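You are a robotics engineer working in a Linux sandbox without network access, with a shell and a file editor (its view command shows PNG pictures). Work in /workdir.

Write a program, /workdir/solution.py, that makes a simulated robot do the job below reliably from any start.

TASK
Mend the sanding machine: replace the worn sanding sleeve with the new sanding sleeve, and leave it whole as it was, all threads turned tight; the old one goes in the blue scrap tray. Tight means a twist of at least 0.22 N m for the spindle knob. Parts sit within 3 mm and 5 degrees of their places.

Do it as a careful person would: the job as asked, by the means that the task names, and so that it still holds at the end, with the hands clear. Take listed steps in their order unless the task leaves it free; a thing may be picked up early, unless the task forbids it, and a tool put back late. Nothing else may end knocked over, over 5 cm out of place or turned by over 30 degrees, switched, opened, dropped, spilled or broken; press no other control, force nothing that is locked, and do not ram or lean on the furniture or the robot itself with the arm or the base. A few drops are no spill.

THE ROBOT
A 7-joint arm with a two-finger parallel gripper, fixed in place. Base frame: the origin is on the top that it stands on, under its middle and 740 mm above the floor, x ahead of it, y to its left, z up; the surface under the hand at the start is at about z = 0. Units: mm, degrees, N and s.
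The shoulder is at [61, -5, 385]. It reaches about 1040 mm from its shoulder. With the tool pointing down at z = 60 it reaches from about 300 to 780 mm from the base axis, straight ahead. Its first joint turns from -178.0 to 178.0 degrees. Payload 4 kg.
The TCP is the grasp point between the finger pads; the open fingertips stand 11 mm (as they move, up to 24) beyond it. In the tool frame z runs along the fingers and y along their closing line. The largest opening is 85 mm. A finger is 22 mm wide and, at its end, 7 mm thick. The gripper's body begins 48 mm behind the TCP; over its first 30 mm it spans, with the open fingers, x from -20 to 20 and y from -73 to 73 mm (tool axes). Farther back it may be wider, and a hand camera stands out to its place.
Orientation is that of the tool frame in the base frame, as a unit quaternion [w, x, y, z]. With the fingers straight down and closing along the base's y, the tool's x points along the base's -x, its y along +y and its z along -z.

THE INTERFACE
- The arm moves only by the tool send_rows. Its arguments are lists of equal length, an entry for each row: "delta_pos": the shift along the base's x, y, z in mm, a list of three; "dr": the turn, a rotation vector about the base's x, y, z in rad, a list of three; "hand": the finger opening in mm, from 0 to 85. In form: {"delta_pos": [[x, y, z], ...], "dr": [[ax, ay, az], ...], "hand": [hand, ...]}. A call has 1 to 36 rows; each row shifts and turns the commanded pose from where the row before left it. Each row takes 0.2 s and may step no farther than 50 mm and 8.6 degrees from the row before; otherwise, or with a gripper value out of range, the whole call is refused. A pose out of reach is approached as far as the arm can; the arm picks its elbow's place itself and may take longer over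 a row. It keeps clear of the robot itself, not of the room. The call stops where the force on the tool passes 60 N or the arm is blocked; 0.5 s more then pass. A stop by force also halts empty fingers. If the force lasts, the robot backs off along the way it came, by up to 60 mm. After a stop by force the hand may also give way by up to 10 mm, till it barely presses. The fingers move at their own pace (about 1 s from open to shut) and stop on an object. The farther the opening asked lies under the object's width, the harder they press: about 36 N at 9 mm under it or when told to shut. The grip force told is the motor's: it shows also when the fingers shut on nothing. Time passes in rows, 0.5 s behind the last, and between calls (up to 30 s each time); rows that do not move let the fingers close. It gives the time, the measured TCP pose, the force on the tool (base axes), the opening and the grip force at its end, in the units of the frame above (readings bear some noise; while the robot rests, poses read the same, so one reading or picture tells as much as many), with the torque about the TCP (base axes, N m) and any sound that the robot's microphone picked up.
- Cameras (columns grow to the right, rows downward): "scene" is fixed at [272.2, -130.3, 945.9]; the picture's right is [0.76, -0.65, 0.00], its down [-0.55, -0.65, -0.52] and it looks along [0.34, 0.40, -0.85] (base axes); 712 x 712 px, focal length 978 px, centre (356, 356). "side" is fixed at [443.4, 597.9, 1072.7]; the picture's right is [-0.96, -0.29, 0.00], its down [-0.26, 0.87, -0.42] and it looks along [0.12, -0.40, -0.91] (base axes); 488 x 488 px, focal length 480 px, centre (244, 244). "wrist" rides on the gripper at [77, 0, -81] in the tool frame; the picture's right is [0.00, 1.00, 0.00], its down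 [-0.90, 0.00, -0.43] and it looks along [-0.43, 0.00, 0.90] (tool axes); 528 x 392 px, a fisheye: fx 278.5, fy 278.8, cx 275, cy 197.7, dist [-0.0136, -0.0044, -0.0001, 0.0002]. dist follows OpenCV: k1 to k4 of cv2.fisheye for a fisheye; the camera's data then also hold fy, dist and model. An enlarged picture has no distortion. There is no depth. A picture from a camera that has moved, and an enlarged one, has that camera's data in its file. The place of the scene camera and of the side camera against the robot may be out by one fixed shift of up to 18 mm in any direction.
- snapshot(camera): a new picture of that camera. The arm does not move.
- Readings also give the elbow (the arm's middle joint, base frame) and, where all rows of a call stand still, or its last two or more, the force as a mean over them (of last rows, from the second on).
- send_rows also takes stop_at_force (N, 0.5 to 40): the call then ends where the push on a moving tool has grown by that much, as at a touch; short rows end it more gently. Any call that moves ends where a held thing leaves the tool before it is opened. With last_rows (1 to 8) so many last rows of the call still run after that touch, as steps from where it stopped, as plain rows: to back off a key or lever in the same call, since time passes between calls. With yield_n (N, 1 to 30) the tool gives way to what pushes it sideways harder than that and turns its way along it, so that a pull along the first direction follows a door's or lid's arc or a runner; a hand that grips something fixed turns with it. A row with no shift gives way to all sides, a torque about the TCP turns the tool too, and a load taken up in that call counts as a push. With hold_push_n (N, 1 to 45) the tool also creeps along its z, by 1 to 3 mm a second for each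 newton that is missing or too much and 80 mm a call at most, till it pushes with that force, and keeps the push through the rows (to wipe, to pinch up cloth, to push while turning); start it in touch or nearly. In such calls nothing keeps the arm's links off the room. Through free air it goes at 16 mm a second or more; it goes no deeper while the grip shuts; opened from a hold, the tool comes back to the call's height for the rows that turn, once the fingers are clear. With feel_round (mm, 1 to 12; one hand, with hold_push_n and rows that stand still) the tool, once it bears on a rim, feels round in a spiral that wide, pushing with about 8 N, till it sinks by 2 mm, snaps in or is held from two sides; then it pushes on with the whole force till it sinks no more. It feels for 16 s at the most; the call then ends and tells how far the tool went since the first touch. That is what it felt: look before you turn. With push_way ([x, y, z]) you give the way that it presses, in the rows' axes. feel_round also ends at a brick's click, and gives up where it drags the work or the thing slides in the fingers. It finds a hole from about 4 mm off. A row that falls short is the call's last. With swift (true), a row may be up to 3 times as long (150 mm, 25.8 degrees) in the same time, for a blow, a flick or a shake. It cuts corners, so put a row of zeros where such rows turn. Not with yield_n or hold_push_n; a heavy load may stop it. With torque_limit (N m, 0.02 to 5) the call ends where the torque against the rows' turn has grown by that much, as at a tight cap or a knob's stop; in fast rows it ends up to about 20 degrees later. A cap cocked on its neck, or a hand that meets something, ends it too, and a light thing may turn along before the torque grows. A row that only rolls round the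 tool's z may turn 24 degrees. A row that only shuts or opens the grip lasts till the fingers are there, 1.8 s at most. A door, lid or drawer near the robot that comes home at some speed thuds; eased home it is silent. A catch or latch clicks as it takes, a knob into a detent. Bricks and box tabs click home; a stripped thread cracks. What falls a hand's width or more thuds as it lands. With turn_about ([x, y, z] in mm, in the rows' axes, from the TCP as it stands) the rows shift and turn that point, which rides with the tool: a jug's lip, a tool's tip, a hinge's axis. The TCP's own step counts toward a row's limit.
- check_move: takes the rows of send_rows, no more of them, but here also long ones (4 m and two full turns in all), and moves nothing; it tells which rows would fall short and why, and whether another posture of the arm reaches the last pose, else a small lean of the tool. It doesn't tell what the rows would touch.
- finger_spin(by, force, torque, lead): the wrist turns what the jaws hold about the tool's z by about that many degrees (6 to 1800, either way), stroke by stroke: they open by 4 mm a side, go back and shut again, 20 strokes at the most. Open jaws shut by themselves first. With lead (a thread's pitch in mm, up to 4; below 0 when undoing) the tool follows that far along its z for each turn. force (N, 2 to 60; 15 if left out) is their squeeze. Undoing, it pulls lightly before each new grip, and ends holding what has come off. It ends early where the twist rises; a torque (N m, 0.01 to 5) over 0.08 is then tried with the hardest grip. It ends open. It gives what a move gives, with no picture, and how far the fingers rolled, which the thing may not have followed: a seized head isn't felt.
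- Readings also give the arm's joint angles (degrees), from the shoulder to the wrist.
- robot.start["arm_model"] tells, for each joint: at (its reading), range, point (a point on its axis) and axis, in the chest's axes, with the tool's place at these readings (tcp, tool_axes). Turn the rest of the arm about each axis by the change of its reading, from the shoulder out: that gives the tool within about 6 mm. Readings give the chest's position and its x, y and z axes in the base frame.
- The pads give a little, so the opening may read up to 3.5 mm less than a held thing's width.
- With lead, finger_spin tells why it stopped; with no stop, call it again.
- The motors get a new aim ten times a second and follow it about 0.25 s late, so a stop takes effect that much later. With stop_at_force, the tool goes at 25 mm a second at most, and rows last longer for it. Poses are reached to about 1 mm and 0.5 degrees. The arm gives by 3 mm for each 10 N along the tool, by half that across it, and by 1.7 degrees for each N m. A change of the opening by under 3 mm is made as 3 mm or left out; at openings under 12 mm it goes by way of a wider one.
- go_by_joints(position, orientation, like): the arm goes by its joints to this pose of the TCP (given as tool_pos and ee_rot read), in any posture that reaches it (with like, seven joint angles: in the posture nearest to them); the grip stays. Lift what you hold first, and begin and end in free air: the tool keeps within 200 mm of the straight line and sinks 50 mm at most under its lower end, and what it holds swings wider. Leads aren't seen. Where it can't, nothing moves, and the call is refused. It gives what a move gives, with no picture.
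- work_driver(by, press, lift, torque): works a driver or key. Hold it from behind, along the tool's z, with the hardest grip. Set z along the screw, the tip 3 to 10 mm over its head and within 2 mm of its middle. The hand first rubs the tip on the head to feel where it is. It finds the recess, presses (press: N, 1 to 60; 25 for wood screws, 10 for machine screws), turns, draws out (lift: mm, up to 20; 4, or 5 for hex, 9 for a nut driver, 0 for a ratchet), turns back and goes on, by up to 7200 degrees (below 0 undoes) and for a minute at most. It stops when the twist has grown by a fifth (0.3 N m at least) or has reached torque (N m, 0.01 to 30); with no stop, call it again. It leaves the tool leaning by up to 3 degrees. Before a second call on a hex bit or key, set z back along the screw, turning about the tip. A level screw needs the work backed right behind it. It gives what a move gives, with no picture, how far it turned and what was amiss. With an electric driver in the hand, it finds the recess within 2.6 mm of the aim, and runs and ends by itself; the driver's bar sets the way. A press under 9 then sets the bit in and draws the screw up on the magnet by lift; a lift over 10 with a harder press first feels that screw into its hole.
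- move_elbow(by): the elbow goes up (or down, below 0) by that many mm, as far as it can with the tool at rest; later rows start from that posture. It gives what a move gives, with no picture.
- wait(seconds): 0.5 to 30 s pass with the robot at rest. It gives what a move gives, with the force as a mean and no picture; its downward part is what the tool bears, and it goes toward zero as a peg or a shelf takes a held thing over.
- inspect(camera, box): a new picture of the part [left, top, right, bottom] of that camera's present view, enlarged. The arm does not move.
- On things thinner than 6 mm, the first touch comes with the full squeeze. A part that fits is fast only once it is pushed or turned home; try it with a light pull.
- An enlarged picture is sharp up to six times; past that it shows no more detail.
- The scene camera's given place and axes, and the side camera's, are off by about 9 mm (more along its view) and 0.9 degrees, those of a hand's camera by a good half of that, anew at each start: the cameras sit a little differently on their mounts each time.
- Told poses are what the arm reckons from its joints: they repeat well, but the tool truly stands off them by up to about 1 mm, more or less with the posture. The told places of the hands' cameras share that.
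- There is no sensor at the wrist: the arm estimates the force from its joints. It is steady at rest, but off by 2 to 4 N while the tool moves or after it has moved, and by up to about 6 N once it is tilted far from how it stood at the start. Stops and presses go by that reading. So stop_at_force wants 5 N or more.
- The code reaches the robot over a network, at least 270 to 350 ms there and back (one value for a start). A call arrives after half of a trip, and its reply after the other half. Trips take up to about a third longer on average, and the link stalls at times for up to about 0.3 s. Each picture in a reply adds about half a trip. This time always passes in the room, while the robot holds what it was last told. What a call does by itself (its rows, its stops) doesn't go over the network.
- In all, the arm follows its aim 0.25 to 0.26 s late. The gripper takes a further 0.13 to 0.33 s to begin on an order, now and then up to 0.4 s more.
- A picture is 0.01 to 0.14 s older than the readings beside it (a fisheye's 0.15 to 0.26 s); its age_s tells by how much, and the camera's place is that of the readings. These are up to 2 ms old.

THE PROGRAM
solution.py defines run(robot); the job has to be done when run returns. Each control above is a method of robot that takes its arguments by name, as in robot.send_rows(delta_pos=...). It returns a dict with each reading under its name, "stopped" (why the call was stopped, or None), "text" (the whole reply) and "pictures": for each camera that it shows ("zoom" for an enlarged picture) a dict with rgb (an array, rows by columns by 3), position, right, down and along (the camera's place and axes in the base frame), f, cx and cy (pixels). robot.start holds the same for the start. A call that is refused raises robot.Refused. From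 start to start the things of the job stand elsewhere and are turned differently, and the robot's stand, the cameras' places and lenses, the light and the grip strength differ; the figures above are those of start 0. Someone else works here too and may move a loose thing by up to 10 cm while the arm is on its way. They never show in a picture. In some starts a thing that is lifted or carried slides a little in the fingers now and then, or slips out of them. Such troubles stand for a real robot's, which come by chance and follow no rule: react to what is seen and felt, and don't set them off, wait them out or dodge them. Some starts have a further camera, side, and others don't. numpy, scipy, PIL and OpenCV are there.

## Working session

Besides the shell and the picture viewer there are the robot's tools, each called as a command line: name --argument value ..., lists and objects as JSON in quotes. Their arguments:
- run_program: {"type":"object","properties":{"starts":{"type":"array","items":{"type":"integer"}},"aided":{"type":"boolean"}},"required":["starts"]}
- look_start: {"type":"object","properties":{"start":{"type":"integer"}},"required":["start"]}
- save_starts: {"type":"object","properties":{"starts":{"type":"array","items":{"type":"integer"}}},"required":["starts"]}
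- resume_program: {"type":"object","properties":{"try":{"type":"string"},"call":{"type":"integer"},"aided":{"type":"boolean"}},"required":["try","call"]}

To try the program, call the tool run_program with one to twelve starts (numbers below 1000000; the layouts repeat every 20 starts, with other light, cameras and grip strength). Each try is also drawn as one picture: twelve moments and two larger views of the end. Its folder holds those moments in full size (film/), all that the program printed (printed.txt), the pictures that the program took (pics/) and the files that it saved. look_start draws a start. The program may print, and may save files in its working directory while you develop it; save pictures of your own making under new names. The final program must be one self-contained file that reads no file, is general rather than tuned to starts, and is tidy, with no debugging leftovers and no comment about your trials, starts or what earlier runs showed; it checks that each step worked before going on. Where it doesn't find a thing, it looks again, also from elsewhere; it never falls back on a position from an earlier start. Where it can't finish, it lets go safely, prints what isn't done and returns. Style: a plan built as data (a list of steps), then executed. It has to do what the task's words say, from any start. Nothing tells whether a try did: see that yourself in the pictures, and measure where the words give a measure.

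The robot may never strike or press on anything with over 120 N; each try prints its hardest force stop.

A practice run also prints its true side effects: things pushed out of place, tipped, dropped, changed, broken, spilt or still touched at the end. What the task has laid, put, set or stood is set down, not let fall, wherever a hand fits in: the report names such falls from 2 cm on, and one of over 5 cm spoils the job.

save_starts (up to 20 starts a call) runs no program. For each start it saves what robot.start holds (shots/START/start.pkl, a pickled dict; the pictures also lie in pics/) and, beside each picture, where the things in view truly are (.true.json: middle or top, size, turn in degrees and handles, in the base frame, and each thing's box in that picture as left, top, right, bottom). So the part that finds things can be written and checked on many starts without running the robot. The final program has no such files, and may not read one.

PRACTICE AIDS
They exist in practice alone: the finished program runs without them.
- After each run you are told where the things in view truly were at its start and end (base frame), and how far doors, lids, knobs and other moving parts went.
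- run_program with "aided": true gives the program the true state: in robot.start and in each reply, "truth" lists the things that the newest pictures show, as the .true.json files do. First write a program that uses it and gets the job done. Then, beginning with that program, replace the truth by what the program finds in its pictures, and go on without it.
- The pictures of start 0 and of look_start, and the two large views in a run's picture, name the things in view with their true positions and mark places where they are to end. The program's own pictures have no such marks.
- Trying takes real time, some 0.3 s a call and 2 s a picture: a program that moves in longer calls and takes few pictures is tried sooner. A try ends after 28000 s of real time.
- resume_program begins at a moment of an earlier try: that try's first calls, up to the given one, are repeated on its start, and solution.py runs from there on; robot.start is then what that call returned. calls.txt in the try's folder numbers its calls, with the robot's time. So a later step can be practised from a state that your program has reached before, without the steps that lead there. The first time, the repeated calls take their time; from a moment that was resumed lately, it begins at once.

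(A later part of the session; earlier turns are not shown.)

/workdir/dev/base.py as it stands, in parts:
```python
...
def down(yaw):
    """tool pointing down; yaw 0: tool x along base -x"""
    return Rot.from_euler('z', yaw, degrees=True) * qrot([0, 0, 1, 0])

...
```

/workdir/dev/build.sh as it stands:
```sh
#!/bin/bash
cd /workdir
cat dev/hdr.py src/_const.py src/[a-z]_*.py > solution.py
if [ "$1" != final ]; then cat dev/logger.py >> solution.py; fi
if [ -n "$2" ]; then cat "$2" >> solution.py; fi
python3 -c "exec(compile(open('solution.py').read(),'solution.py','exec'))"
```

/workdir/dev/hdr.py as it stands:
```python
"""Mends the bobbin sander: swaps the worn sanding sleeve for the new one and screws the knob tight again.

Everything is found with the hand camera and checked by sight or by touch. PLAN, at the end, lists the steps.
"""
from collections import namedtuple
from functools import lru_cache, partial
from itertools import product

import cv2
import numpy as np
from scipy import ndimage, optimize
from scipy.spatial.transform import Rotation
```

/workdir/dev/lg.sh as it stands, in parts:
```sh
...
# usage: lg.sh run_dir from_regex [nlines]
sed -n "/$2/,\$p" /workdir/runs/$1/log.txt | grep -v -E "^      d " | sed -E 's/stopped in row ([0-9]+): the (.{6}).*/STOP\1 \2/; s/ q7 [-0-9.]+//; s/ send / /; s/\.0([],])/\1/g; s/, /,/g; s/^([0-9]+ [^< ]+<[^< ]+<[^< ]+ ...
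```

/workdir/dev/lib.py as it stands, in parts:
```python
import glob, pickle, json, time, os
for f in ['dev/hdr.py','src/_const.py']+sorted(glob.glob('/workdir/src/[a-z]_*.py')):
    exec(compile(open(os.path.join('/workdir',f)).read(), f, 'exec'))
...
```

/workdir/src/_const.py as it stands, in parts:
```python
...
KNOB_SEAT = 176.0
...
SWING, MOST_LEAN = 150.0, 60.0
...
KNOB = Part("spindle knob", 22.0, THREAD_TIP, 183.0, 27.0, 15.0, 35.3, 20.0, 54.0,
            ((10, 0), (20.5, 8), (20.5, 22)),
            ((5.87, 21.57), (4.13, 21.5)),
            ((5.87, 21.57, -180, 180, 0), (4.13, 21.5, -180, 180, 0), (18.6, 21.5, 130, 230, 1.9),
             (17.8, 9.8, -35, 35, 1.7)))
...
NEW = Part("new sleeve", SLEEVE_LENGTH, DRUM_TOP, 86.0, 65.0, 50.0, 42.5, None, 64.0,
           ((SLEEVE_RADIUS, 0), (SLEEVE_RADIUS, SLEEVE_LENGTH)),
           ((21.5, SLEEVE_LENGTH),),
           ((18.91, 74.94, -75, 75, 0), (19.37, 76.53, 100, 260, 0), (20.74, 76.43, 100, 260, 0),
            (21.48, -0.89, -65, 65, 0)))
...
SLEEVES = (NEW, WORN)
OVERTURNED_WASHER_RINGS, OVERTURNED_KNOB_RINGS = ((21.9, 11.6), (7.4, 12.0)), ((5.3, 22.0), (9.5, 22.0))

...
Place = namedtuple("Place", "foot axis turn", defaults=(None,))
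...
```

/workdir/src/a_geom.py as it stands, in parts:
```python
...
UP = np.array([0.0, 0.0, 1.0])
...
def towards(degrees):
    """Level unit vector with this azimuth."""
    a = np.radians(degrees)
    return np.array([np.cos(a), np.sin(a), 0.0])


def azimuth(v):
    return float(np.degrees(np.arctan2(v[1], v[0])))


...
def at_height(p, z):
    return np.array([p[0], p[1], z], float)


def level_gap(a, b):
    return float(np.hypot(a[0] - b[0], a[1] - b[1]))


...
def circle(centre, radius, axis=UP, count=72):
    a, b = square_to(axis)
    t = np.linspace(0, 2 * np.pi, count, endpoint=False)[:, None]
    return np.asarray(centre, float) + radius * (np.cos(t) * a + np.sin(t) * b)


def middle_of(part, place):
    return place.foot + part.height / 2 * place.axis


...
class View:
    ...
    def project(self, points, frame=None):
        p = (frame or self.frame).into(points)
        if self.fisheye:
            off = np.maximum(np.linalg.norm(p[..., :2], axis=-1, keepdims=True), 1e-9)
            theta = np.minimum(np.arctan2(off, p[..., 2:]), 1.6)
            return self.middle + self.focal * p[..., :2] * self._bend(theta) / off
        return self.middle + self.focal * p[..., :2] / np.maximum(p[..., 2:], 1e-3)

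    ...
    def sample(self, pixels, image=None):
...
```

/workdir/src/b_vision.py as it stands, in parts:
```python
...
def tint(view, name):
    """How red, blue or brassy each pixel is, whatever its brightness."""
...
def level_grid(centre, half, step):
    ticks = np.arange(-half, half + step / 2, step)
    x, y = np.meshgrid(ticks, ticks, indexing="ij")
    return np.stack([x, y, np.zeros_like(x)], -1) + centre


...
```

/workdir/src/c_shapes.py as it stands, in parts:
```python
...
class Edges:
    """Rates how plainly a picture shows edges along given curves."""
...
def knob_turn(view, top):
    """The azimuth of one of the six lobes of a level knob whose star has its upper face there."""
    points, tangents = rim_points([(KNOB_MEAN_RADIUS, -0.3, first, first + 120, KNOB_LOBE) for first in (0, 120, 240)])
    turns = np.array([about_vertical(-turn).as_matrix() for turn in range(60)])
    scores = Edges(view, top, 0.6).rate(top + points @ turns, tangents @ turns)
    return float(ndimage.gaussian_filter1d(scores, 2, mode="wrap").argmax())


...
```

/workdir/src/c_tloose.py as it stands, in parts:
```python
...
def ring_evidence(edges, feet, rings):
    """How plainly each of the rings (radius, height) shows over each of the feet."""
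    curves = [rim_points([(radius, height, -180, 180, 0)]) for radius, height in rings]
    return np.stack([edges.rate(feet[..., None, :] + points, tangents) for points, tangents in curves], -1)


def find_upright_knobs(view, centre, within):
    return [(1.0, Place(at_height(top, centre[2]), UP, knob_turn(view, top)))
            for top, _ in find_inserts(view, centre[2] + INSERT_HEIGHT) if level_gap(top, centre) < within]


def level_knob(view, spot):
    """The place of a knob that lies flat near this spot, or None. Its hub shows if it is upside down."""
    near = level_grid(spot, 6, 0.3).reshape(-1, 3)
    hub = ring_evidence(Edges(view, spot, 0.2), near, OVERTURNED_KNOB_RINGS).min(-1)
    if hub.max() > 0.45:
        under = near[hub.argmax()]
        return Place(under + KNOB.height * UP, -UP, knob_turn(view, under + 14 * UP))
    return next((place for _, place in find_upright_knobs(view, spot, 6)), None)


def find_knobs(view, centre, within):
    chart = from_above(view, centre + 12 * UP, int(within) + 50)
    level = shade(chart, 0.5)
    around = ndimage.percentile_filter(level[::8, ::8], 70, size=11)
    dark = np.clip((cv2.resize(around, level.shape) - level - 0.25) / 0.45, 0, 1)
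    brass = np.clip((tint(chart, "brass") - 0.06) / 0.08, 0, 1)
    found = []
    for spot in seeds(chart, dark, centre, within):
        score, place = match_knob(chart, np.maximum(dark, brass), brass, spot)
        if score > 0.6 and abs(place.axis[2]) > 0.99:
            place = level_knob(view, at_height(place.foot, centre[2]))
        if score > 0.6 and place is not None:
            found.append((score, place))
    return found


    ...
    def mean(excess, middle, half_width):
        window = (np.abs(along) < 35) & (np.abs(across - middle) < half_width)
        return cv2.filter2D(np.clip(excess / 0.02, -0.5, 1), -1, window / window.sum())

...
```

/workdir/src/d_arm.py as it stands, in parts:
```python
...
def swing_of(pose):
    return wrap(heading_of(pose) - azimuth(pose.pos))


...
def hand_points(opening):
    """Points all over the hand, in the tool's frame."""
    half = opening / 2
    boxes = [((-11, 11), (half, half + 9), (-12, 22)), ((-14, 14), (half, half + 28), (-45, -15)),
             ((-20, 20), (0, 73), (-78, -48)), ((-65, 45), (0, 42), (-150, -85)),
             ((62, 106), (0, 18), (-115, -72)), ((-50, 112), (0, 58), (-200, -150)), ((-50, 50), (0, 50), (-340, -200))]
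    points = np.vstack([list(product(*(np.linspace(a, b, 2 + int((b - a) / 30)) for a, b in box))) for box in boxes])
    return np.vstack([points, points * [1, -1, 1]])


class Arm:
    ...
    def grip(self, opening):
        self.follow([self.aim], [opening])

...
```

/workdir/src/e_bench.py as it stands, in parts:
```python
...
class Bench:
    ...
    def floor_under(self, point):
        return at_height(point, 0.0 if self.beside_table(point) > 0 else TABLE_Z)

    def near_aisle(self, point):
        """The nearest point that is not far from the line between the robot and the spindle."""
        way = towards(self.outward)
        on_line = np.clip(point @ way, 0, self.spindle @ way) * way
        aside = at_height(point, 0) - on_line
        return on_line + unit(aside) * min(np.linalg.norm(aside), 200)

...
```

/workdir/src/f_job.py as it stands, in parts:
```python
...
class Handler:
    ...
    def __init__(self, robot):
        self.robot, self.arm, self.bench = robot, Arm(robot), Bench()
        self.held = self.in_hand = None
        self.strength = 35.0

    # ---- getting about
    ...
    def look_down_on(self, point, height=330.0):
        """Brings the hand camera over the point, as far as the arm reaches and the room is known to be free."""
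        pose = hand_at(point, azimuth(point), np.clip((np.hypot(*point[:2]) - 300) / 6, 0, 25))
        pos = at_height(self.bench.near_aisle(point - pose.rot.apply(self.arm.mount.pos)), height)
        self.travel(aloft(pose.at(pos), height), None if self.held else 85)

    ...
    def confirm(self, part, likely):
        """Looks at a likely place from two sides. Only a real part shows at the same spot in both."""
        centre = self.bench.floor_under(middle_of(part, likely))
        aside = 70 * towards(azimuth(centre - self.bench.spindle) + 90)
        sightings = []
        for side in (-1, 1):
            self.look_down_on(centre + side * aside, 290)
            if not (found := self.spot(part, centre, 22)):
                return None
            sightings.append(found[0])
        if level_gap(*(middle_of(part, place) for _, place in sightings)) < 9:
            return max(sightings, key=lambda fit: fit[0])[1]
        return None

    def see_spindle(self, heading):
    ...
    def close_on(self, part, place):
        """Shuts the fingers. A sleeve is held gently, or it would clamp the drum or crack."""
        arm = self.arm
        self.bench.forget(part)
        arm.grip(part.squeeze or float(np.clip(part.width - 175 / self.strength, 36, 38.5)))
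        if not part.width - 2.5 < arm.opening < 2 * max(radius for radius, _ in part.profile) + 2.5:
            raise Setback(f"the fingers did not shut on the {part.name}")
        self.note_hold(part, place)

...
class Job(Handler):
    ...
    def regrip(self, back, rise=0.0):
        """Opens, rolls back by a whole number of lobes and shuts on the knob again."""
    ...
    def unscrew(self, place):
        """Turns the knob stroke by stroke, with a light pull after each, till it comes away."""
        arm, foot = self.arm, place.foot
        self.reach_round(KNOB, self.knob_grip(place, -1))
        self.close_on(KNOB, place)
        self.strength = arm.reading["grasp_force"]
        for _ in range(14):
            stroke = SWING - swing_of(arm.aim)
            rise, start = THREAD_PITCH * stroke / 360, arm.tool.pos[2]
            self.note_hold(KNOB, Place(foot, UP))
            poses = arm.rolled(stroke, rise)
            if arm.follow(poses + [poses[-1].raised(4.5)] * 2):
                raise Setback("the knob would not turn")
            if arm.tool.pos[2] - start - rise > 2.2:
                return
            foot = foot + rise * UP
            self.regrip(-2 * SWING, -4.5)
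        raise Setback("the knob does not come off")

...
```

resume_program --try "030_start108" --call 53 --aided true

```text
start 108: the program ran to its end; ended at 186 s after 10 calls; force stops 0; side effects: bobbin knob is still touched; picture: runs/031_start108/film.png
truly, at the start (base frame, mm): new sanding sleeve middle [103.0, -237.0, 38.0], turned -179.0 degrees; clamping washer middle [57.0, -523.0, 170.0], turned 135.0 degrees; spindle knob middle [57.0, -523.0, 187.0], turned 135.0 degrees; worn sanding sleeve middle [57.0, -523.0, 124.0], turned 135.0 degrees; bobbin scrap top [275.0, -615.0, 4.0], turned 114.0 degrees
truly, at the end (base frame, mm): new sanding sleeve middle [103.0, -237.0, 38.0], turned -179.0 degrees; clamping washer middle [57.0, -523.0, 170.0], turned 135.0 degrees; spindle knob middle [56.0, -523.0, 200.0], turned -118.0 degrees; worn sanding sleeve middle [57.0, -523.0, 124.0], turned 135.0 degrees; bobbin scrap top [275.0, -615.0, 4.0], turned 114.0 degrees; sanding machine leaflet middle [39.0, -784.0, 133.0], turned 139.0 degrees; blue scrap tray middle [275.0, -615.0, 18.0], turned 114.0 degrees; walnut cross rail middle [-131.0, -294.0, 9.0], turned -135.0 degrees; long maple rail middle [-191.0, -255.0, 9.0], turned -135.0 degrees
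pull [56.1, -522.3, 215.6] [4.1, 0.0, -1.1] -0.08 35.5 None [([56.0, -523.0, 199.0], 3.0, 0)]
back [56.6, -522.7, 211.2] [1.5, -1.2, 1.4] -0.07 35.5 None [([57.0, -523.0, 194.0], 3.0, 0)]
turn [56.9, -522.8, 211.2] [1.7, -0.6, 0.8] -0.15 35.5 None [([57.0, -523.0, 195.0], 42.0, 0)]
turn [57.0, -522.8, 211.6] [0.8, 0.2, 0.2] -0.09 35.5 None [([57.0, -523.0, 195.0], 83.0, 0)]
turn [56.9, -522.7, 212.1] [4.3, -1.4, 0.6] -0.04 35.5 None [([57.0, -523.0, 195.0], 122.0, 0)]
turn [56.8, -522.7, 211.5] [3.6, -1.5, 0.2] -0.12 35.5 None [([56.0, -523.0, 195.0], 162.0, 0)]
turn [56.7, -522.7, 211.9] [1.8, 0.0, -1.3] 0.02 35.5 None [([56.0, -523.0, 195.0], -157.0, 0)]
turn [56.7, -522.8, 211.5] [3.0, 1.5, 1.5] -0.15 35.5 None [([56.0, -523.0, 195.0], -118.0, 0)]
pull [56.5, -522.8, 216.3] [1.3, -0.5, -0.7] -0.1 35.5 None [([56.0, -523.0, 200.0], -118.0, 0)]
```

```bash
cd /workdir && for d in runs/02[1-9]_* runs/030_*; do f=$d/log.txt; [ -f $f ] || continue; k=$(grep -m1 -E 'grip<close_on<unscrew|grip<.*unscrew' $f | grep -o ' g[0-9.]*' | head -1); w=$(grep -E 'grip<close_on' $f | grep -E ' o4[0-3]\.' | grep -o ' o[0-9.]* g[0-9.]*' | head -2 | tr '\n' ' '); dr=$(grep 'T rubber drum' $f | awk '{print $6}' | sort -u | tr '\n' ' '); [ -n "$w" ] && echo "${d#runs/} $k |$w| $dr"; done | sort -k2 | sed 's/_start/:/' | paste - - 
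```

```text
030:102  g | o41.9 g14.5  o41.9 g15.1 | 125.0] 	028:85  g | o41.9 g17.1  o41.9 g16.6 | 125.0] 
030:101  g | o41.9 g25.8  o42.2 g26.2 | 125.0] 	029:91  g | o42.0 g12.7  o42.3 g15.4 | 125.0] 
021:60  g | o42.0 g16.5  o42.3 g16.1 | 125.0] 127.0] 	029:94  g | o42.0 g17.0  o42.3 g17.0 | 125.0] 
029:96  g | o42.0 g17.1  o42.8 g16.4 | 125.0] 	021:71  g | o42.0 g17.3  o42.4 g17.5 | 125.0] 
021:67  g | o42.0 g18.3  o42.0 g20.5 | 125.0] 	029:93  g | o42.0 g18.9  o42.0 g23.2 | 125.0] 126.0] 127.0] 
029:90  g | o42.0 g20.3  o42.4 g19.5 | 125.0] 	029:87  g | o42.1 g13.9  o42.1 g14.0 | 125.0] 
030:110  g | o42.1 g15.5 | 125.0] 	021:62  g | o42.1 g15.8  o42.5 g21.6 | 125.0] 
021:65  g | o42.1 g17.2  o42.1 g17.7 | 125.0] 	021:63  g | o42.1 g18.1  o42.8 g18.0 | 125.0] 
022:62  g | o42.1 g19.4  o42.5 g21.1 | 125.0] 	021:70  g | o42.2 g16.3  o42.5 g20.4 | 125.0] 
029:89  g | o42.3 g13.8  o42.0 g13.8 | 125.0] 	029:95  g | o42.3 g17.1 | 125.0] 
029:86  g | o42.3 g19.5  o42.0 g20.6 | 125.0] 	021:68  g | o42.3 g21.9  o42.3 g19.2 | 125.0] 
021:69  g | o42.4 g14.5  o42.0 g15.4 | 125.0] 	021:66  g | o42.4 g17.2  o42.8 g17.9 | 125.0] 
029:92  g | o42.4 g17.3  o42.1 g17.6 | 125.0] 	022:66  g | o42.4 g17.8  o42.8 g17.7 | 125.0] 
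029:97  g | o42.4 g25.5  o42.0 g25.0 | 125.0] 	030:115  g | o42.5 g15.3  o42.8 g15.4 | 125.0] 
030:103  g | o42.5 g16.3  o42.5 g19.3 | 125.0] 	029:88  g | o42.5 g17.3 | 125.0] 
021:61  g | o42.5 g18.9  o41.9 g20.1 | 125.0] 	028:84  g | o42.8 g15.1  o42.8 g14.9 | 125.0] 
021:64  g | o42.9 g17.1  o42.9 g17.1 | 125.0] 	
```

```bash
cd /workdir && for d in runs/02[89]_* runs/030_*; do f=$d/log.txt; k=$(grep -m1 -E 'grip<close_on<unscrew' $f | grep -oE ' g[0-9.]+' | head -1 | tr -d ' g'); w=$(grep -E 'grip<close_on' $f | grep -E ' o4[1-3]\.' | grep -oE ' o[0-9.]+ g[0-9.]+' | head -2 | tr '\n' ' '); python3 -c "k=$k; print(k, round(min(max(42.5-175/k,36),38.5),1), '$w', '${d##*start}')"; done | sort -n
```

```text
25.1 36  o42.0 g18.9  o42.0 g23.2  93
26.0 36  108
26.4 36  o42.4 g25.5  o42.0 g25.0  97
26.5 36  o42.5 g15.3  o42.8 g15.4  115
27.7 36.2  o41.9 g25.8  o42.2 g26.2  101
28.7 36.4  o42.0 g17.1  o42.8 g16.4  96
29.4 36.5  o42.4 g17.3  o42.1 g17.6  92
29.7 36.6  o42.5 g17.3  88
29.9 36.6  o42.3 g17.1  95
30.9 36.8  o42.0 g17.0  o42.3 g17.0  94
32.3 37.1  o41.9 g14.5  o41.9 g15.1  102
32.8 37.2  o42.1 g13.9  o42.1 g14.0  87
34.0 37.4  o42.0 g20.3  o42.4 g19.5  90
34.9 37.5  o42.5 g16.3  o42.5 g19.3  103
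36.8 37.7  o42.3 g13.8  o42.0 g13.8  89
37.1 37.8  o41.9 g17.1  o41.9 g16.6  85
38.6 38.0  o42.8 g15.1  o42.8 g14.9  84
42.6 38.4  o42.0 g12.7  o42.3 g15.4  91
42.6 38.4  o42.1 g15.5  110
45.2 38.5  o42.3 g19.5  o42.0 g20.6  86
```

```bash
cd /workdir && cp -r src /tmp/src_030 && python3 - <<'E'
import re
def sub(path, old, new):
    s=open(path).read(); assert s.count(old)==1,(path,old,s.count(old)); open(path,'w').write(s.replace(old,new))
sub('src/e_bench.py','''        """The nearest point that is not far from the line between the robot and the spindle."""
        way = towards(self.outward)
        on_line = np.clip(point @ way, 0, self.spindle @ way) * way''','''        """The nearest point that is clear of the robot and not far from the line between it and the spindle."""
        way = towards(self.outward)
        along = max(point @ way, 280)
        point = point + (along - point @ way) * way
        on_line = min(along, self.spindle @ way) * way''')
sub('src/f_job.py','''        """Looks at a likely place from two sides. Only a real part shows at the same spot in both."""
        centre = self.bench.floor_under(middle_of(part, likely))
        aside = 70 * towards(azimuth(centre - self.bench.spindle) + 90)
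        sightings = []
        for side in (-1, 1):
            self.look_down_on(centre + side * aside, 290)
            if not (found := self.spot(part, centre, 22)):
                return None
            sightings.append(found[0])
        if level_gap(*(middle_of(part, place) for _, place in sightings)) < 9:
            return max(sightings, key=lambda fit: fit[0])[1]
        return None
''','''        """Looks at a likely place from several sides. Only a real part shows at the same spot from two of them."""
        centre = self.bench.floor_under(middle_of(part, likely))
        sightings = []
        for count, side in enumerate((-60, 60, 0, 180)):
            if count >= 2 and not sightings:
                break
            self.look_down_on(centre + 80 * towards(azimuth(centre - self.bench.spindle) + side), 290)
            sightings += self.spot(part, centre, 22)[:1]
            for pair in combinations(sightings, 2):
                if level_gap(*(middle_of(part, place) for _, place in pair)) < 8:
                    return max(pair, key=lambda fit: fit[0])[1]
        return None
''')
sub('dev/hdr.py','from itertools import product','from itertools import combinations, product')
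sub('src/d_arm.py','''    """Points all over the hand, in the tool's frame."""''','''    """Points all over the hand and along its camera's line of sight, in the tool's frame."""''')
sub('src/d_arm.py','''    return np.vstack([points, points * [1, -1, 1]])''','''    return np.vstack([points, points * [1, -1, 1], np.linspace([20, 0, -10], [77, 0, -81], 4)])''')
sub('src/c_tloose.py','''def level_knob(view, spot):
    """The place of a knob that lies flat near this spot, or None. Its hub shows if it is upside down."""
    near = level_grid(spot, 6, 0.3).reshape(-1, 3)
    hub = ring_evidence(Edges(view, spot, 0.2), near, OVERTURNED_KNOB_RINGS).min(-1)
    if hub.max() > 0.45:
        under = near[hub.argmax()]
        return Place(under + KNOB.height * UP, -UP, knob_turn(view, under + 14 * UP))
    return next((place for _, place in find_upright_knobs(view, spot, 6)), None)
''','''def overturned_knob(view, spot):
    """The place of a knob that lies upside down near this spot, or None. It shows its hub round the brass insert."""
    near = level_grid(spot, 12, 0.4).reshape(-1, 3)
    insert, hub = ring_evidence(Edges(view, spot, 0.25), near, OVERTURNED_KNOB_RINGS).T
    brass = view.sample(view.project(near[:, None] + circle(KNOB.height * UP, 5, count=16)), tint(view, "brass"))
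    best = (insert + 4 * brass.mean(1)).argmax()
    if hub[best] < 0.25 or insert[best] < 0.5:
        return None
    return Place(near[best] + KNOB.height * UP, -UP, knob_turn(view, near[best] + 13 * UP))
''')
sub('src/c_tloose.py','''        if score > 0.6 and abs(place.axis[2]) > 0.99:
            place = level_knob(view, at_height(place.foot, centre[2]))
        if score > 0.6 and place is not None:
            found.append((score, place))
''','''        if score < 0.6:
            continue
        spot = at_height(middle_of(KNOB, place), centre[2])
        if overturned := overturned_knob(view, spot):
            found.append((score, overturned))
        elif abs(place.axis[2]) > 0.99:
            found += [(score, upright) for _, upright in find_upright_knobs(view, spot, 6)]
        else:
            found.append((score, place))
''')
sub('src/_const.py','((5.3, 22.0), (9.5, 22.0))','((5.5, 21.8), (9.5, 22.0))')
sub('src/f_job.py','''        self.strength = 35.0
''','''        self.gentle_grip = 37.5
''')
sub('src/f_job.py','''        arm.grip(part.squeeze or float(np.clip(part.width - 175 / self.strength, 36, 38.5)))
''','''        arm.grip(part.squeeze or self.gentle_grip)
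        while part in SLEEVES and arm.reading["grasp_force"] > 22 and self.gentle_grip < 38.6:
            self.gentle_grip += 0.7
            arm.grip(part.clear)
            arm.grip(self.gentle_grip)
''')
sub('src/f_job.py','''        self.strength = arm.reading["grasp_force"]
        for _ in range(14):
            stroke = SWING - swing_of(arm.aim)
''','''        self.gentle_grip = float(np.clip(NEW.width - 175 / max(arm.reading["grasp_force"], 1), 36.5, 38.5))
        for count in range(14):
            stroke = 0 if count == 0 and foot[2] > KNOB_SEAT + 5 else SWING - swing_of(arm.aim)
''')
sub('src/f_job.py','''            self.regrip(-2 * SWING, -4.5)''','''            self.regrip(-2 * SWING if stroke else 0, -4.5)''')
E
python3 dev/t10.py k | cut -c1-150
```

```text
73 48@84 |z0 1.16 e2 t47 |w1 1.12 e1 t47 x0.60 |z1 1.16 e1 t47 |z2 - |z3 0.90 e1 t47 |sb 1.13 e2 t47 6s
77 48@0 |z0 0.81 e1 t48 |w1 1.02 e1 t48 |z1 1.05 e1 t48 |z2 1.18 e0 t48 |z3 - |sb 1.34 e0 t48 4s
79 90@84 |z0 0.66 e1 t90 |w1 0.96 e0 t89 |z1 1.06 e0 t89 |z2 - |z3 0.65 e4 t48 x0.73 |sb 0.66 e1 t89 7s
80 180@0 |z0 0.64 e12 t90 x0.60 |w1 1.00 e2 t180 |z1 1.18 e3 t180 |z2 - |z3 0.90 e2 t180 |sb 0.89 e1 t180 5s
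81 0@84 |z0 1.09 e0 t0 x0.68 |w1 1.16 e1 t180 x0.65 |z1 1.14 e0 t0 x0.64 |z2 MISS |z3 - |sb 1.17 e1 t0 7s
82 180@84 |z0 1.22 e1 t180 |w1 MISS |z1 1.10 e1 t180 |z2 MISS |z3 0.71 e6 t48 x0.64 |sb 1.18 e1 t180 7s
83 90@0 |z0 MISS x0.66 |w1 MISS |z1 MISS |z2 - |z3 MISS |sb MISS 5s
```

```bash
cd /workdir && dev/build.sh dev
```

```text
(no output)
```

run_program --starts '[208,210,215,200,201,202,203,204,205,206,207,209]'

```text
start 208: the program ran to its end; ended at 415 s after 175 calls; force stops 0; side effects: none; picture: runs/032_start208/film.png
truly, at the start (base frame, mm): new sanding sleeve middle [102.0, -237.0, 38.0], turned -179.0 degrees; clamping washer middle [57.0, -523.0, 170.0], turned 135.0 degrees; spindle knob middle [57.0, -523.0, 187.0], turned 135.0 degrees; worn sanding sleeve middle [57.0, -523.0, 124.0], turned 135.0 degrees; bobbin scrap top [275.0, -615.0, 4.0], turned 114.0 degrees; walnut cross rail middle [-131.0, -293.0, 9.0], turned -135.0 degrees
truly, at the end (base frame, mm): rubber drum middle [57.0, -524.0, 125.0], turned 133.0 degrees; new sanding sleeve middle [57.0, -524.0, 124.0], turned 168.0 degrees; clamping washer middle [56.0, -523.0, 170.0], turned 131.0 degrees; spindle knob middle [57.0, -523.0, 187.0], turned -176.0 degrees; worn sanding sleeve middle [274.0, -617.0, 42.0], turned -177.0 degrees; bobbin scrap top [275.0, -617.0, 4.0], turned 114.0 degrees; walnut cross rail middle [-131.0, -293.0, 9.0], turned -135.0 degrees; blue scrap tray middle [275.0, -617.0, 18.0], turned 114.0 degrees; long maple rail middle [-191.0, -255.0, 9.0], turned -135.0 degrees; sanding machine leaflet middle [39.0, -784.0, 133.0], turned 139.0 degrees
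Done.

start 210: the program ran to its end; ended at 438 s after 180 calls; force stops 0; side effects: none; picture: runs/032_start210/film.png
truly, at the start (base frame, mm): new sanding sleeve middle [243.0, -151.0, 38.0], turned 33.0 degrees; clamping washer middle [410.0, -280.0, 170.0], turned -180.0 degrees; spindle knob middle [410.0, -280.0, 187.0], turned -180.0 degrees; worn sanding sleeve middle [410.0, -280.0, 124.0], turned 180.0 degrees; bobbin scrap top [636.0, -234.0, 4.0], turned 176.0 degrees
truly, at the end (base frame, mm): new sanding sleeve middle [409.0, -280.0, 124.0], turned 59.0 degrees; clamping washer middle [410.0, -280.0, 170.0], turned -176.0 degrees; spindle knob middle [410.0, -280.0, 187.0], turned -125.0 degrees; worn sanding sleeve middle [636.0, -236.0, 42.0], turned -166.0 degrees; bobbin scrap top [636.0, -234.0, 4.0], turned 176.0 degrees; walnut cross rail middle [115.0, -250.0, 9.0], turned -90.0 degrees; long maple rail middle [45.0, -265.0, 9.0], turned -90.0 degrees; blue scrap tray middle [636.0, -234.0, 18.0], turned 176.0 degrees
Done.

start 215: the program ran to its end; ended at 494 s after 191 calls; force stops 0; side effects: none; picture: runs/032_start215/film.png
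truly, at the start (base frame, mm): new sanding sleeve middle [355.0, 379.0, 38.0], turned -28.0 degrees; clamping washer middle [330.0, 560.0, 170.0], turned -90.0 degrees; spindle knob middle [330.0, 560.0, 187.0], turned -90.0 degrees; worn sanding sleeve middle [330.0, 560.0, 124.0], turned -90.0 degrees; bobbin scrap top [215.0, 787.0, 4.0], turned -127.0 degrees
truly, at the end (base frame, mm): rubber drum middle [330.0, 560.0, 125.0], turned -89.0 degrees; new sanding sleeve middle [330.0, 560.0, 124.0], turned -26.0 degrees; clamping washer middle [330.0, 561.0, 170.0], turned -85.0 degrees; spindle knob middle [330.0, 560.0, 187.0], turned -25.0 degrees; worn sanding sleeve middle [216.0, 788.0, 42.0], turned -64.0 degrees; bobbin scrap top [215.0, 787.0, 4.0], turned -127.0 degrees; walnut cross rail middle [300.0, 265.0, 9.0], turned 0.0 degrees; long maple rail middle [315.0, 195.0, 9.0], turned 0.0 degrees
Done.

start 200: the program ran to its end; ended at 442 s after 175 calls; force stops 0; side effects: none; picture: runs/032_start200/film.png
truly, at the start (base frame, mm): new sanding sleeve middle [332.0, 182.0, 38.0], turned 134.0 degrees; clamping washer middle [594.0, 127.0, 170.0], turned -135.0 degrees; spindle knob middle [594.0, 127.0, 187.0], turned -135.0 degrees; worn sanding sleeve middle [594.0, 127.0, 124.0], turned -135.0 degrees; bobbin scrap top [778.0, 324.0, 4.0], turned -150.0 degrees
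truly, at the end (base frame, mm): new sanding sleeve middle [594.0, 128.0, 124.0], turned 116.0 degrees; clamping washer middle [594.0, 127.0, 170.0], turned -5.0 degrees; spindle knob middle [594.0, 127.0, 187.0], turned -74.0 degrees; worn sanding sleeve middle [779.0, 325.0, 42.0], turned -124.0 degrees; bobbin scrap top [778.0, 324.0, 4.0], turned -150.0 degrees; walnut cross rail middle [364.0, -60.0, 9.0], turned -45.0 degrees; long maple rail middle [325.0, -120.0, 9.0], turned -45.0 degrees
Done.

start 201: the program ran to its end; ended at 422 s after 177 calls; force stops 0; side effects: none; picture: runs/032_start201/film.png
truly, at the start (base frame, mm): new sanding sleeve middle [338.0, 188.0, 38.0], turned -87.0 degrees; clamping washer middle [330.0, 360.0, 170.0], turned -90.0 degrees; spindle knob middle [330.0, 360.0, 187.0], turned -90.0 degrees; worn sanding sleeve middle [330.0, 360.0, 124.0], turned -90.0 degrees; bobbin scrap top [297.0, 627.0, 4.0], turned -85.0 degrees; walnut cross rail middle [300.0, 65.0, 9.0], turned 0.0 degrees
truly, at the end (base frame, mm): new sanding sleeve middle [331.0, 361.0, 124.0], turned -109.0 degrees; clamping washer middle [330.0, 361.0, 170.0], turned -113.0 degrees; spindle knob middle [330.0, 360.0, 187.0], turned -45.0 degrees; worn sanding sleeve middle [297.0, 628.0, 42.0], turned -73.0 degrees; bobbin scrap top [297.0, 627.0, 4.0], turned -85.0 degrees; walnut cross rail middle [300.0, 65.0, 9.0], turned 0.0 degrees; long maple rail middle [315.0, -5.0, 9.0], turned 0.0 degrees
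Done.

start 202: the program ran to its end; ended at 457 s after 187 calls; force stops 0; side effects: none; picture: runs/032_start202/film.png
truly, at the start (base frame, mm): new sanding sleeve middle [18.0, -318.0, 38.0], turned 153.0 degrees; clamping washer middle [92.0, -559.0, 170.0], turned 135.0 degrees; spindle knob middle [92.0, -559.0, 187.0], turned 135.0 degrees; worn sanding sleeve middle [92.0, -559.0, 124.0], turned 135.0 degrees; bobbin scrap top [279.0, -713.0, 4.0], turned 141.0 degrees; walnut cross rail middle [-95.0, -329.0, 9.0], turned -135.0 degrees
truly, at the end (base frame, mm): new sanding sleeve middle [91.0, -559.0, 124.0], turned 162.0 degrees; clamping washer middle [92.0, -558.0, 170.0], turned 134.0 degrees; spindle knob middle [92.0, -559.0, 187.0], turned -176.0 degrees; worn sanding sleeve middle [279.0, -714.0, 42.0], turned 147.0 degrees; bobbin scrap top [279.0, -714.0, 4.0], turned 141.0 degrees; walnut cross rail middle [-95.0, -329.0, 9.0], turned -135.0 degrees; long maple rail middle [-155.0, -290.0, 9.0], turned -135.0 degrees
Done.

start 203: the program ran to its end; ended at 477 s after 198 calls; force stops 0; side effects: none; picture: runs/032_start203/film.png
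truly, at the start (base frame, mm): new sanding sleeve middle [342.0, 372.0, 38.0], turned -155.0 degrees; clamping washer middle [330.0, 560.0, 170.0], turned -90.0 degrees; spindle knob middle [330.0, 560.0, 187.0], turned -90.0 degrees; worn sanding sleeve middle [330.0, 560.0, 124.0], turned -90.0 degrees; bobbin scrap top [185.0, 749.0, 4.0], turned -87.0 degrees
truly, at the end (base frame, mm): new sanding sleeve middle [330.0, 561.0, 124.0], turned -170.0 degrees; clamping washer middle [330.0, 561.0, 170.0], turned 38.0 degrees; spindle knob middle [330.0, 560.0, 187.0], turned -31.0 degrees; worn sanding sleeve middle [187.0, 749.0, 42.0], turned -33.0 degrees; bobbin scrap top [185.0, 750.0, 4.0], turned -87.0 degrees; walnut cross rail middle [300.0, 265.0, 9.0], turned 0.0 degrees; long maple rail middle [315.0, 195.0, 9.0], turned 0.0 degrees; long maple rail middle [315.0, 115.0, 9.0], turned 0.0 degrees
Done.

start 204: the program ran to its end; ended at 488 s after 202 calls; force stops 0; side effects: none; picture: runs/032_start204/film.png
truly, at the start (base frame, mm): new sanding sleeve middle [278.0, -377.0, 38.0], turned -96.0 degrees; clamping washer middle [233.0, -629.0, 170.0], turned 135.0 degrees; spindle knob middle [233.0, -629.0, 187.0], turned 135.0 degrees; worn sanding sleeve middle [233.0, -629.0, 124.0], turned 135.0 degrees; bobbin scrap top [430.0, -742.0, 4.0], turned 129.0 degrees; long maple rail middle [-71.0, -304.0, 9.0], turned -135.0 degrees; long maple rail middle [-14.0, -361.0, 9.0], turned -135.0 degrees
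truly, at the end (base frame, mm): new sanding sleeve middle [234.0, -630.0, 124.0], turned -65.0 degrees; clamping washer middle [233.0, -629.0, 170.0], turned -102.0 degrees; spindle knob middle [233.0, -629.0, 187.0], turned 135.0 degrees; worn sanding sleeve middle [430.0, -744.0, 42.0], turned 155.0 degrees; bobbin scrap top [430.0, -742.0, 4.0], turned 129.0 degrees; walnut cross rail middle [46.0, -400.0, 9.0], turned -135.0 degrees; long maple rail middle [-14.0, -361.0, 9.0], turned -135.0 degrees; sanding machine leaflet middle [177.0, -880.0, 133.0], turned 133.0 degrees; long maple rail middle [-71.0, -304.0, 9.0], turned -135.0 degrees
slide the new sleeve onto the drum: the fingers did not shut on the new sleeve
Done.

start 205: the program ran to its end; ended at 445 s after 177 calls; force stops 0; side effects: none; picture: runs/032_start205/film.png
truly, at the start (base frame, mm): new sanding sleeve middle [389.0, 19.0, 38.0], turned 103.0 degrees; clamping washer middle [594.0, 127.0, 170.0], turned -135.0 degrees; spindle knob middle [594.0, 127.0, 187.0], turned -135.0 degrees; worn sanding sleeve middle [594.0, 127.0, 124.0], turned -135.0 degrees; bobbin scrap top [684.0, 332.0, 4.0], turned -116.0 degrees
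truly, at the end (base frame, mm): new sanding sleeve middle [594.0, 128.0, 124.0], turned 115.0 degrees; clamping washer middle [594.0, 128.0, 170.0], turned -139.0 degrees; spindle knob middle [594.0, 127.0, 187.0], turned -75.0 degrees; worn sanding sleeve middle [686.0, 333.0, 42.0], turned -101.0 degrees; bobbin scrap top [685.0, 332.0, 4.0], turned -116.0 degrees; walnut cross rail middle [364.0, -60.0, 9.0], turned -45.0 degrees; long maple rail middle [325.0, -120.0, 9.0], turned -45.0 degrees; blue scrap tray middle [685.0, 332.0, 18.0], turned -116.0 degrees
Done.

start 206: the program ran to its end; ended at 459 s after 184 calls; force stops 0; side effects: none; picture: runs/032_start206/film.png
truly, at the start (base frame, mm): new sanding sleeve middle [581.0, 10.0, 38.0], turned 0.0 degrees; clamping washer middle [665.0, 198.0, 170.0], turned -135.0 degrees; spindle knob middle [665.0, 198.0, 187.0], turned -135.0 degrees; worn sanding sleeve middle [665.0, 198.0, 124.0], turned -135.0 degrees; bobbin scrap top [732.0, 447.0, 4.0], turned -147.0 degrees
truly, at the end (base frame, mm): new sanding sleeve middle [664.0, 198.0, 124.0], turned 27.0 degrees; clamping washer middle [665.0, 198.0, 170.0], turned -128.0 degrees; spindle knob middle [665.0, 198.0, 187.0], turned -142.0 degrees; worn sanding sleeve middle [733.0, 448.0, 42.0], turned -100.0 degrees; bobbin scrap top [732.0, 448.0, 4.0], turned -147.0 degrees; walnut cross rail middle [435.0, 11.0, 9.0], turned -45.0 degrees; long maple rail middle [396.0, -50.0, 9.0], turned -45.0 degrees
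Done.

start 207: the program ran to its end; ended at 432 s after 187 calls; force stops 0; side effects: none; picture: runs/032_start207/film.png
truly, at the start (base frame, mm): new sanding sleeve middle [306.0, 141.0, 38.0], turned 150.0 degrees; clamping washer middle [488.0, 92.0, 170.0], turned -135.0 degrees; spindle knob middle [488.0, 92.0, 187.0], turned -135.0 degrees; worn sanding sleeve middle [488.0, 92.0, 124.0], turned -135.0 degrees; bobbin scrap top [632.0, 283.0, 4.0], turned -131.0 degrees
truly, at the end (base frame, mm): new sanding sleeve middle [488.0, 92.0, 124.0], turned -180.0 degrees; clamping washer middle [488.0, 92.0, 170.0], turned -134.0 degrees; spindle knob middle [488.0, 92.0, 187.0], turned -82.0 degrees; worn sanding sleeve middle [632.0, 284.0, 42.0], turned -112.0 degrees; bobbin scrap top [633.0, 284.0, 4.0], turned -131.0 degrees; walnut cross rail middle [258.0, -96.0, 9.0], turned -45.0 degrees; long maple rail middle [219.0, -156.0, 9.0], turned -45.0 degrees; long maple rail middle [163.0, -212.0, 9.0], turned -45.0 degrees
Done.

start 209: the program ran to its end; ended at 464 s after 192 calls; force stops 0; side effects: none; picture: runs/032_start209/film.png
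truly, at the start (base frame, mm): new sanding sleeve middle [495.0, 232.0, 38.0], turned 52.0 degrees; clamping washer middle [629.0, 163.0, 170.0], turned -135.0 degrees; spindle knob middle [629.0, 163.0, 187.0], turned -135.0 degrees; worn sanding sleeve middle [629.0, 163.0, 124.0], turned -135.0 degrees; bobbin scrap top [811.0, 347.0, 4.0], turned -135.0 degrees
truly, at the end (base frame, mm): new sanding sleeve middle [630.0, 163.0, 124.0], turned 87.0 degrees; clamping washer middle [630.0, 162.0, 170.0], turned -130.0 degrees; spindle knob middle [629.0, 163.0, 187.0], turned -76.0 degrees; worn sanding sleeve middle [813.0, 347.0, 42.0], turned -126.0 degrees; bobbin scrap top [812.0, 347.0, 4.0], turned -135.0 degrees; walnut cross rail middle [400.0, -25.0, 9.0], turned -45.0 degrees; long maple rail middle [361.0, -85.0, 9.0], turned -45.0 degrees
slide the new sleeve onto the drum: the fingers did not shut on the new sleeve
Done.
```

```bash
cd /workdir && for d in runs/032_*; do echo "${d##*start} $(grep '= snug' $d/log.txt | awk '{print $3}' | tr '\n' ' ') | $(grep -E 'grip<close_on' $d/log.txt | grep -E ' o4[1-3]\.' | grep -oE ' g[0-9.]+' | tr -d '\n') | $(grep -c feel_round $d/log.txt) | $(grep -o 'heard: [a-z]*' $d/log.txt | tr '\n' ' ')"; done; for s in 204 209; do grep -v '  d ' runs/032_start$s/log.txt | grep -B9 -A14 'did not shut' | sed -E 's/ q7 [-0-9.]+//; s/ send / /; s/\.0([],])/\1/g; s/, /,/g' | cut -c1-170; echo; done
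```

```text
200 0.5  |  g15.6 g17.8 | 0 | 
201 0.65  |  g16.3 g16.3 | 0 | 
202 0.01 0.54  |  g19.5 g22.8 g18.6 | 0 | 
203 0.02 0.64  |  g17.1 g18.1 | 2 | 
204 -0.03 0.63  |  g16.1 g15.8 | 0 | 
205 0.52  |  g17.2 g21.6 | 0 | 
206 0.72  |  g16.7 g16.9 | 0 | 
207 -0.01 0.54  |  g14.2 g14.4 | 0 | 
208 0.54  |  g13.8 g14.2 | 0 | 
209 0.57  |  g16.7 g17.2 | 0 | 
210 0.5  |  g15.0 g15.1 | 1 | 
215 0.45  |  g23.8 g15.2 g22.2 g15.1 | 2 | 
86 insp look<find_scrapped<search<locate<scrap
    = tray_cover 0.08
87 move<travel<pick_up<take t231.3 [277.9,-376.2,233.3] sw3 l0 F[2.2,-0.1,-0.9] M-0.32 o64.0 g0.1
88 move<travel<pick_up<take t232.8 [278.5,-376.6,130.3] sw3 l-0 F[2.3,0.4,-0.5] M-0.18 o64.0 g0.1
89 insp look<spot<look_at<pick_up<take
    = spot [[1,[[277.84,-376.5,0],[0,0,1],None]]]
90 move<travel<reach_round<pick_up t234.3 [278.3,-376.5,112.6] sw3 l-0 F[1.5,0.6,-0.9] M-0.23 o64.0 g0.0
91 feel<reach_round<pick_up<take t237.2 [277.8,-377.2,64.8] sw3 l-0 F[0.4,0.8,-1.1] M-0.11 o64.0 g0.0
92 grip<close_on<pick_up<take t238.7 [277.6,-377.2,64.8] sw3 l-0 F[0.5,0.9,-1.2] M-0.11 o38.9 g0.1
!! slide the new sleeve onto the drum: the fingers did not shut on the new sleeve
93 grip<recover t240.1 [277.6,-377.1,64.8] sw3 l-0 F[0.6,0.8,-1.1] M-0.11 o58.9 g0.0
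94 move<recover t241.6 [278,-376.3,135.5] sw3 l-0 F[1.3,1,-1.5] M-0.22 o58.9 g0.1
95 move<travel<look_down_on<search t243.2 [277.8,-376.9,233.7] sw3 l-0 F[1.7,-0.3,-1.9] M-0.35 o58.9 g0.1
96 move<travel<look_down_on<search t244.9 [256.3,-347.9,330.5] sw-0 l25 F[1.1,-1,-0.1] M-0.39 o84.8 g0.1
97 insp look<spot<search<locate<mount
    = spot [[1,[[285.22,-441.88,0],[0,0,1],None]]]
98 move<travel<look_down_on<confirm t246.9 [340.1,-395.2,289] sw-0 l25 F[1.6,-0.6,0.6] M-0.31 o84.8 g0.0
99 insp look<spot<confirm<search
    = spot [[1,[[284.99,-441.98,0],[0,0,1],None]]]
100 move<travel<look_down_on<confirm t249.2 [209.9,-352.6,290] sw0 l25 F[2,-1.4,0] M-0.24 o84.8 g0.0
101 insp look<spot<confirm<search
    = spot [[1,[[285.45,-441.8,0],[0,0,1],None]]]
    = confirm [[284.99,-441.98,0],[0,0,1],None]
102 move<travel<pick_up<take t252.4 [284.6,-442.6,232.7] sw-43 l-0 F[1,0.9,-0.9] M-0.21 o64.0 g0.1

88 insp look<find_scrapped<search<locate<scrap
    = tray_cover 0.09
89 move<travel<pick_up<take t233.7 [495.4,229.7,232.9] sw105 l-0 F[1.6,-0.9,-1.3] M0.14 o64.3 g0.0
90 move<travel<pick_up<take t235.9 [495.8,230.6,132.4] sw105 l0 F[1.9,-0.1,-0.7] M0.08 o64.3 g0.1
91 insp look<spot<look_at<pick_up<take
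    = spot [[1,[[495.05,231.68,0],[0,0,1],None]]]
92 move<travel<reach_round<pick_up t237.6 [495.1,232,112.3] sw105 l-0 F[2.5,-1,-0.2] M0.17 o64.3 g0.0
93 feel<reach_round<pick_up<take t240.4 [494.6,231.9,65] sw105 l-0 F[1.3,0.3,0.4] M0.26 o64.3 g0.0
94 grip<close_on<pick_up<take t242.0 [494.8,231.7,65.1] sw105 l0 F[1.3,0.3,0.4] M0.24 o37.1 g0.1
!! slide the new sleeve onto the drum: the fingers did not shut on the new sleeve
95 grip<recover t243.6 [494.8,231.7,65.1] sw105 l0 F[1.2,0.3,0.4] M0.23 o57.1 g0.0
96 move<recover t245.6 [494.9,231.3,134] sw105 l-0 F[1,-0.9,-0.3] M0.15 o57.1 g0.0
97 move<travel<look_down_on<search t247.0 [494.7,231.3,233.6] sw105 l-0 F[0.2,1.4,-1.3] M0.04 o57.1 g0.1
98 move<travel<look_down_on<search t251.0 [462.9,215.3,328.8] sw0 l25 F[-1.2,0.9,-1.5] M0.02 o85.3 g0.0
99 insp look<spot<search<locate<mount
    = spot [[1,[[522.45,307.17,0],[0,0,1],None]]]
100 move<travel<look_down_on<confirm t253.3 [529.5,343,289.1] sw1 l25 F[0.2,0.2,-2.4] M0.06 o85.3 g0.0
101 insp look<spot<confirm<search
    = spot [[1,[[523.55,307.35,0],[0,0,1],None]]]
102 move<travel<look_down_on<confirm t255.4 [413.6,278.3,289.7] sw0 l25 F[1.2,-0.7,-1.8] M0.1 o85.3 g0.1
103 insp look<spot<confirm<search
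    = spot [[1,[[522.27,307.03,0],[0,0,1],None]]]
    = confirm [[523.55,307.35,0],[0,0,1],None]
104 move<travel<pick_up<take t259.1 [523.2,307.2,232.9] sw-51 l0 F[2.7,-0.6,-1.2] M0.1 o64.3 g0.1
```

View /workdir/runs/032_start204/film.png

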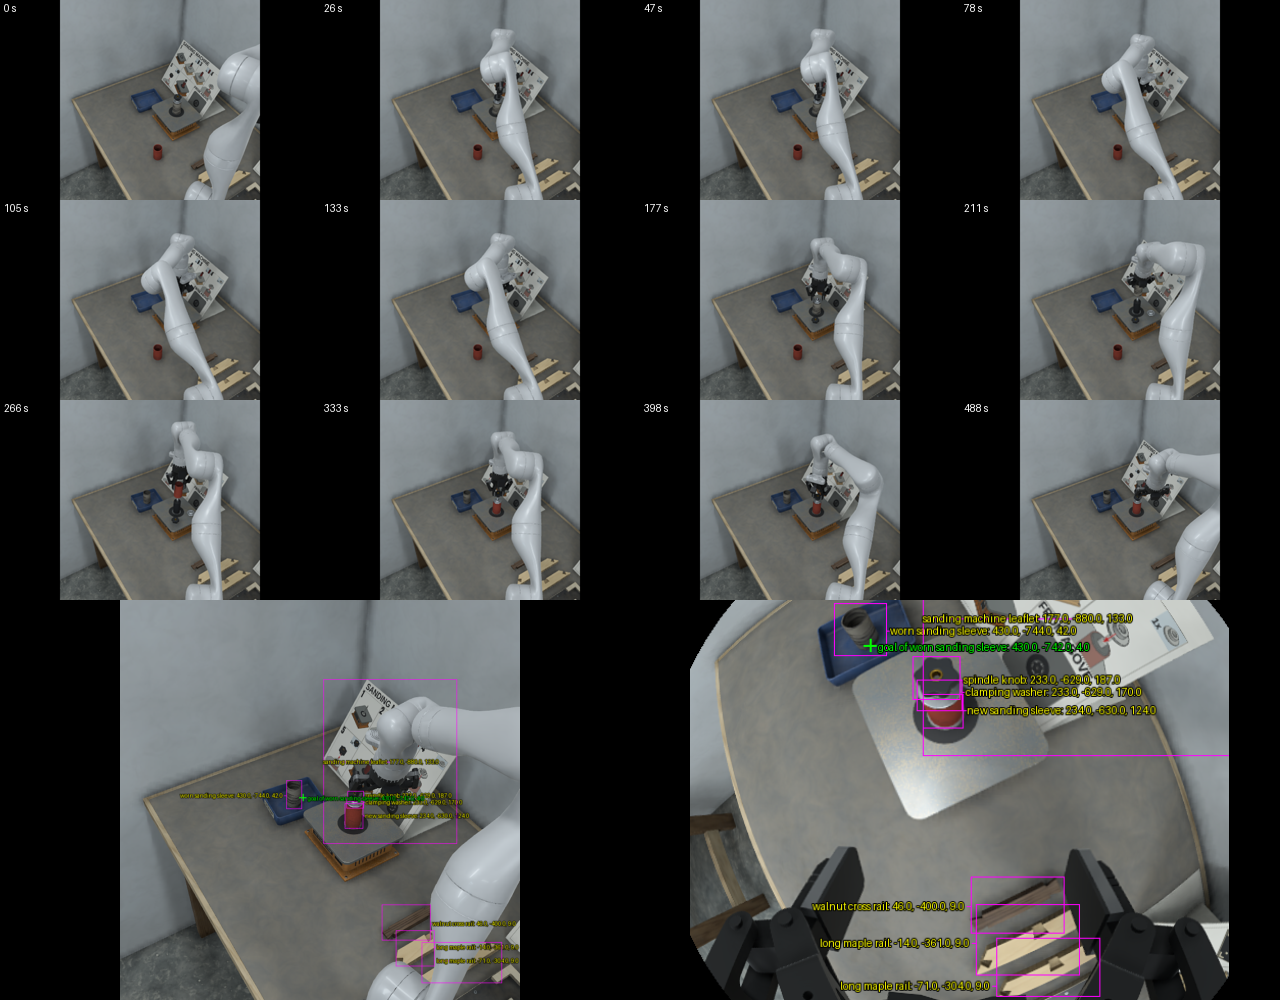

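```bash
cd /workdir && ls pics | head -20; ls runs/032_start204/pics | head -12; python3 - <<'E'
import cv2,glob
f=sorted(glob.glob('/workdir/runs/032_start207/pics/*_wrist.png'))[1]
im=cv2.imread(f); cv2.imwrite('/tmp/a.png',cv2.resize(im,None,fx=2,fy=2,interpolation=cv2.INTER_CUBIC)); print(f)
E
```

```text
000_scene.json
000_scene.png
000_side.json
000_side.png
000_wrist.json
000_wrist.png
002_wrist.json
002_wrist.png
005_wrist.json
005_wrist.png
007_zoom.json
007_zoom.png
/workdir/runs/032_start207/pics/003_wrist.png
```

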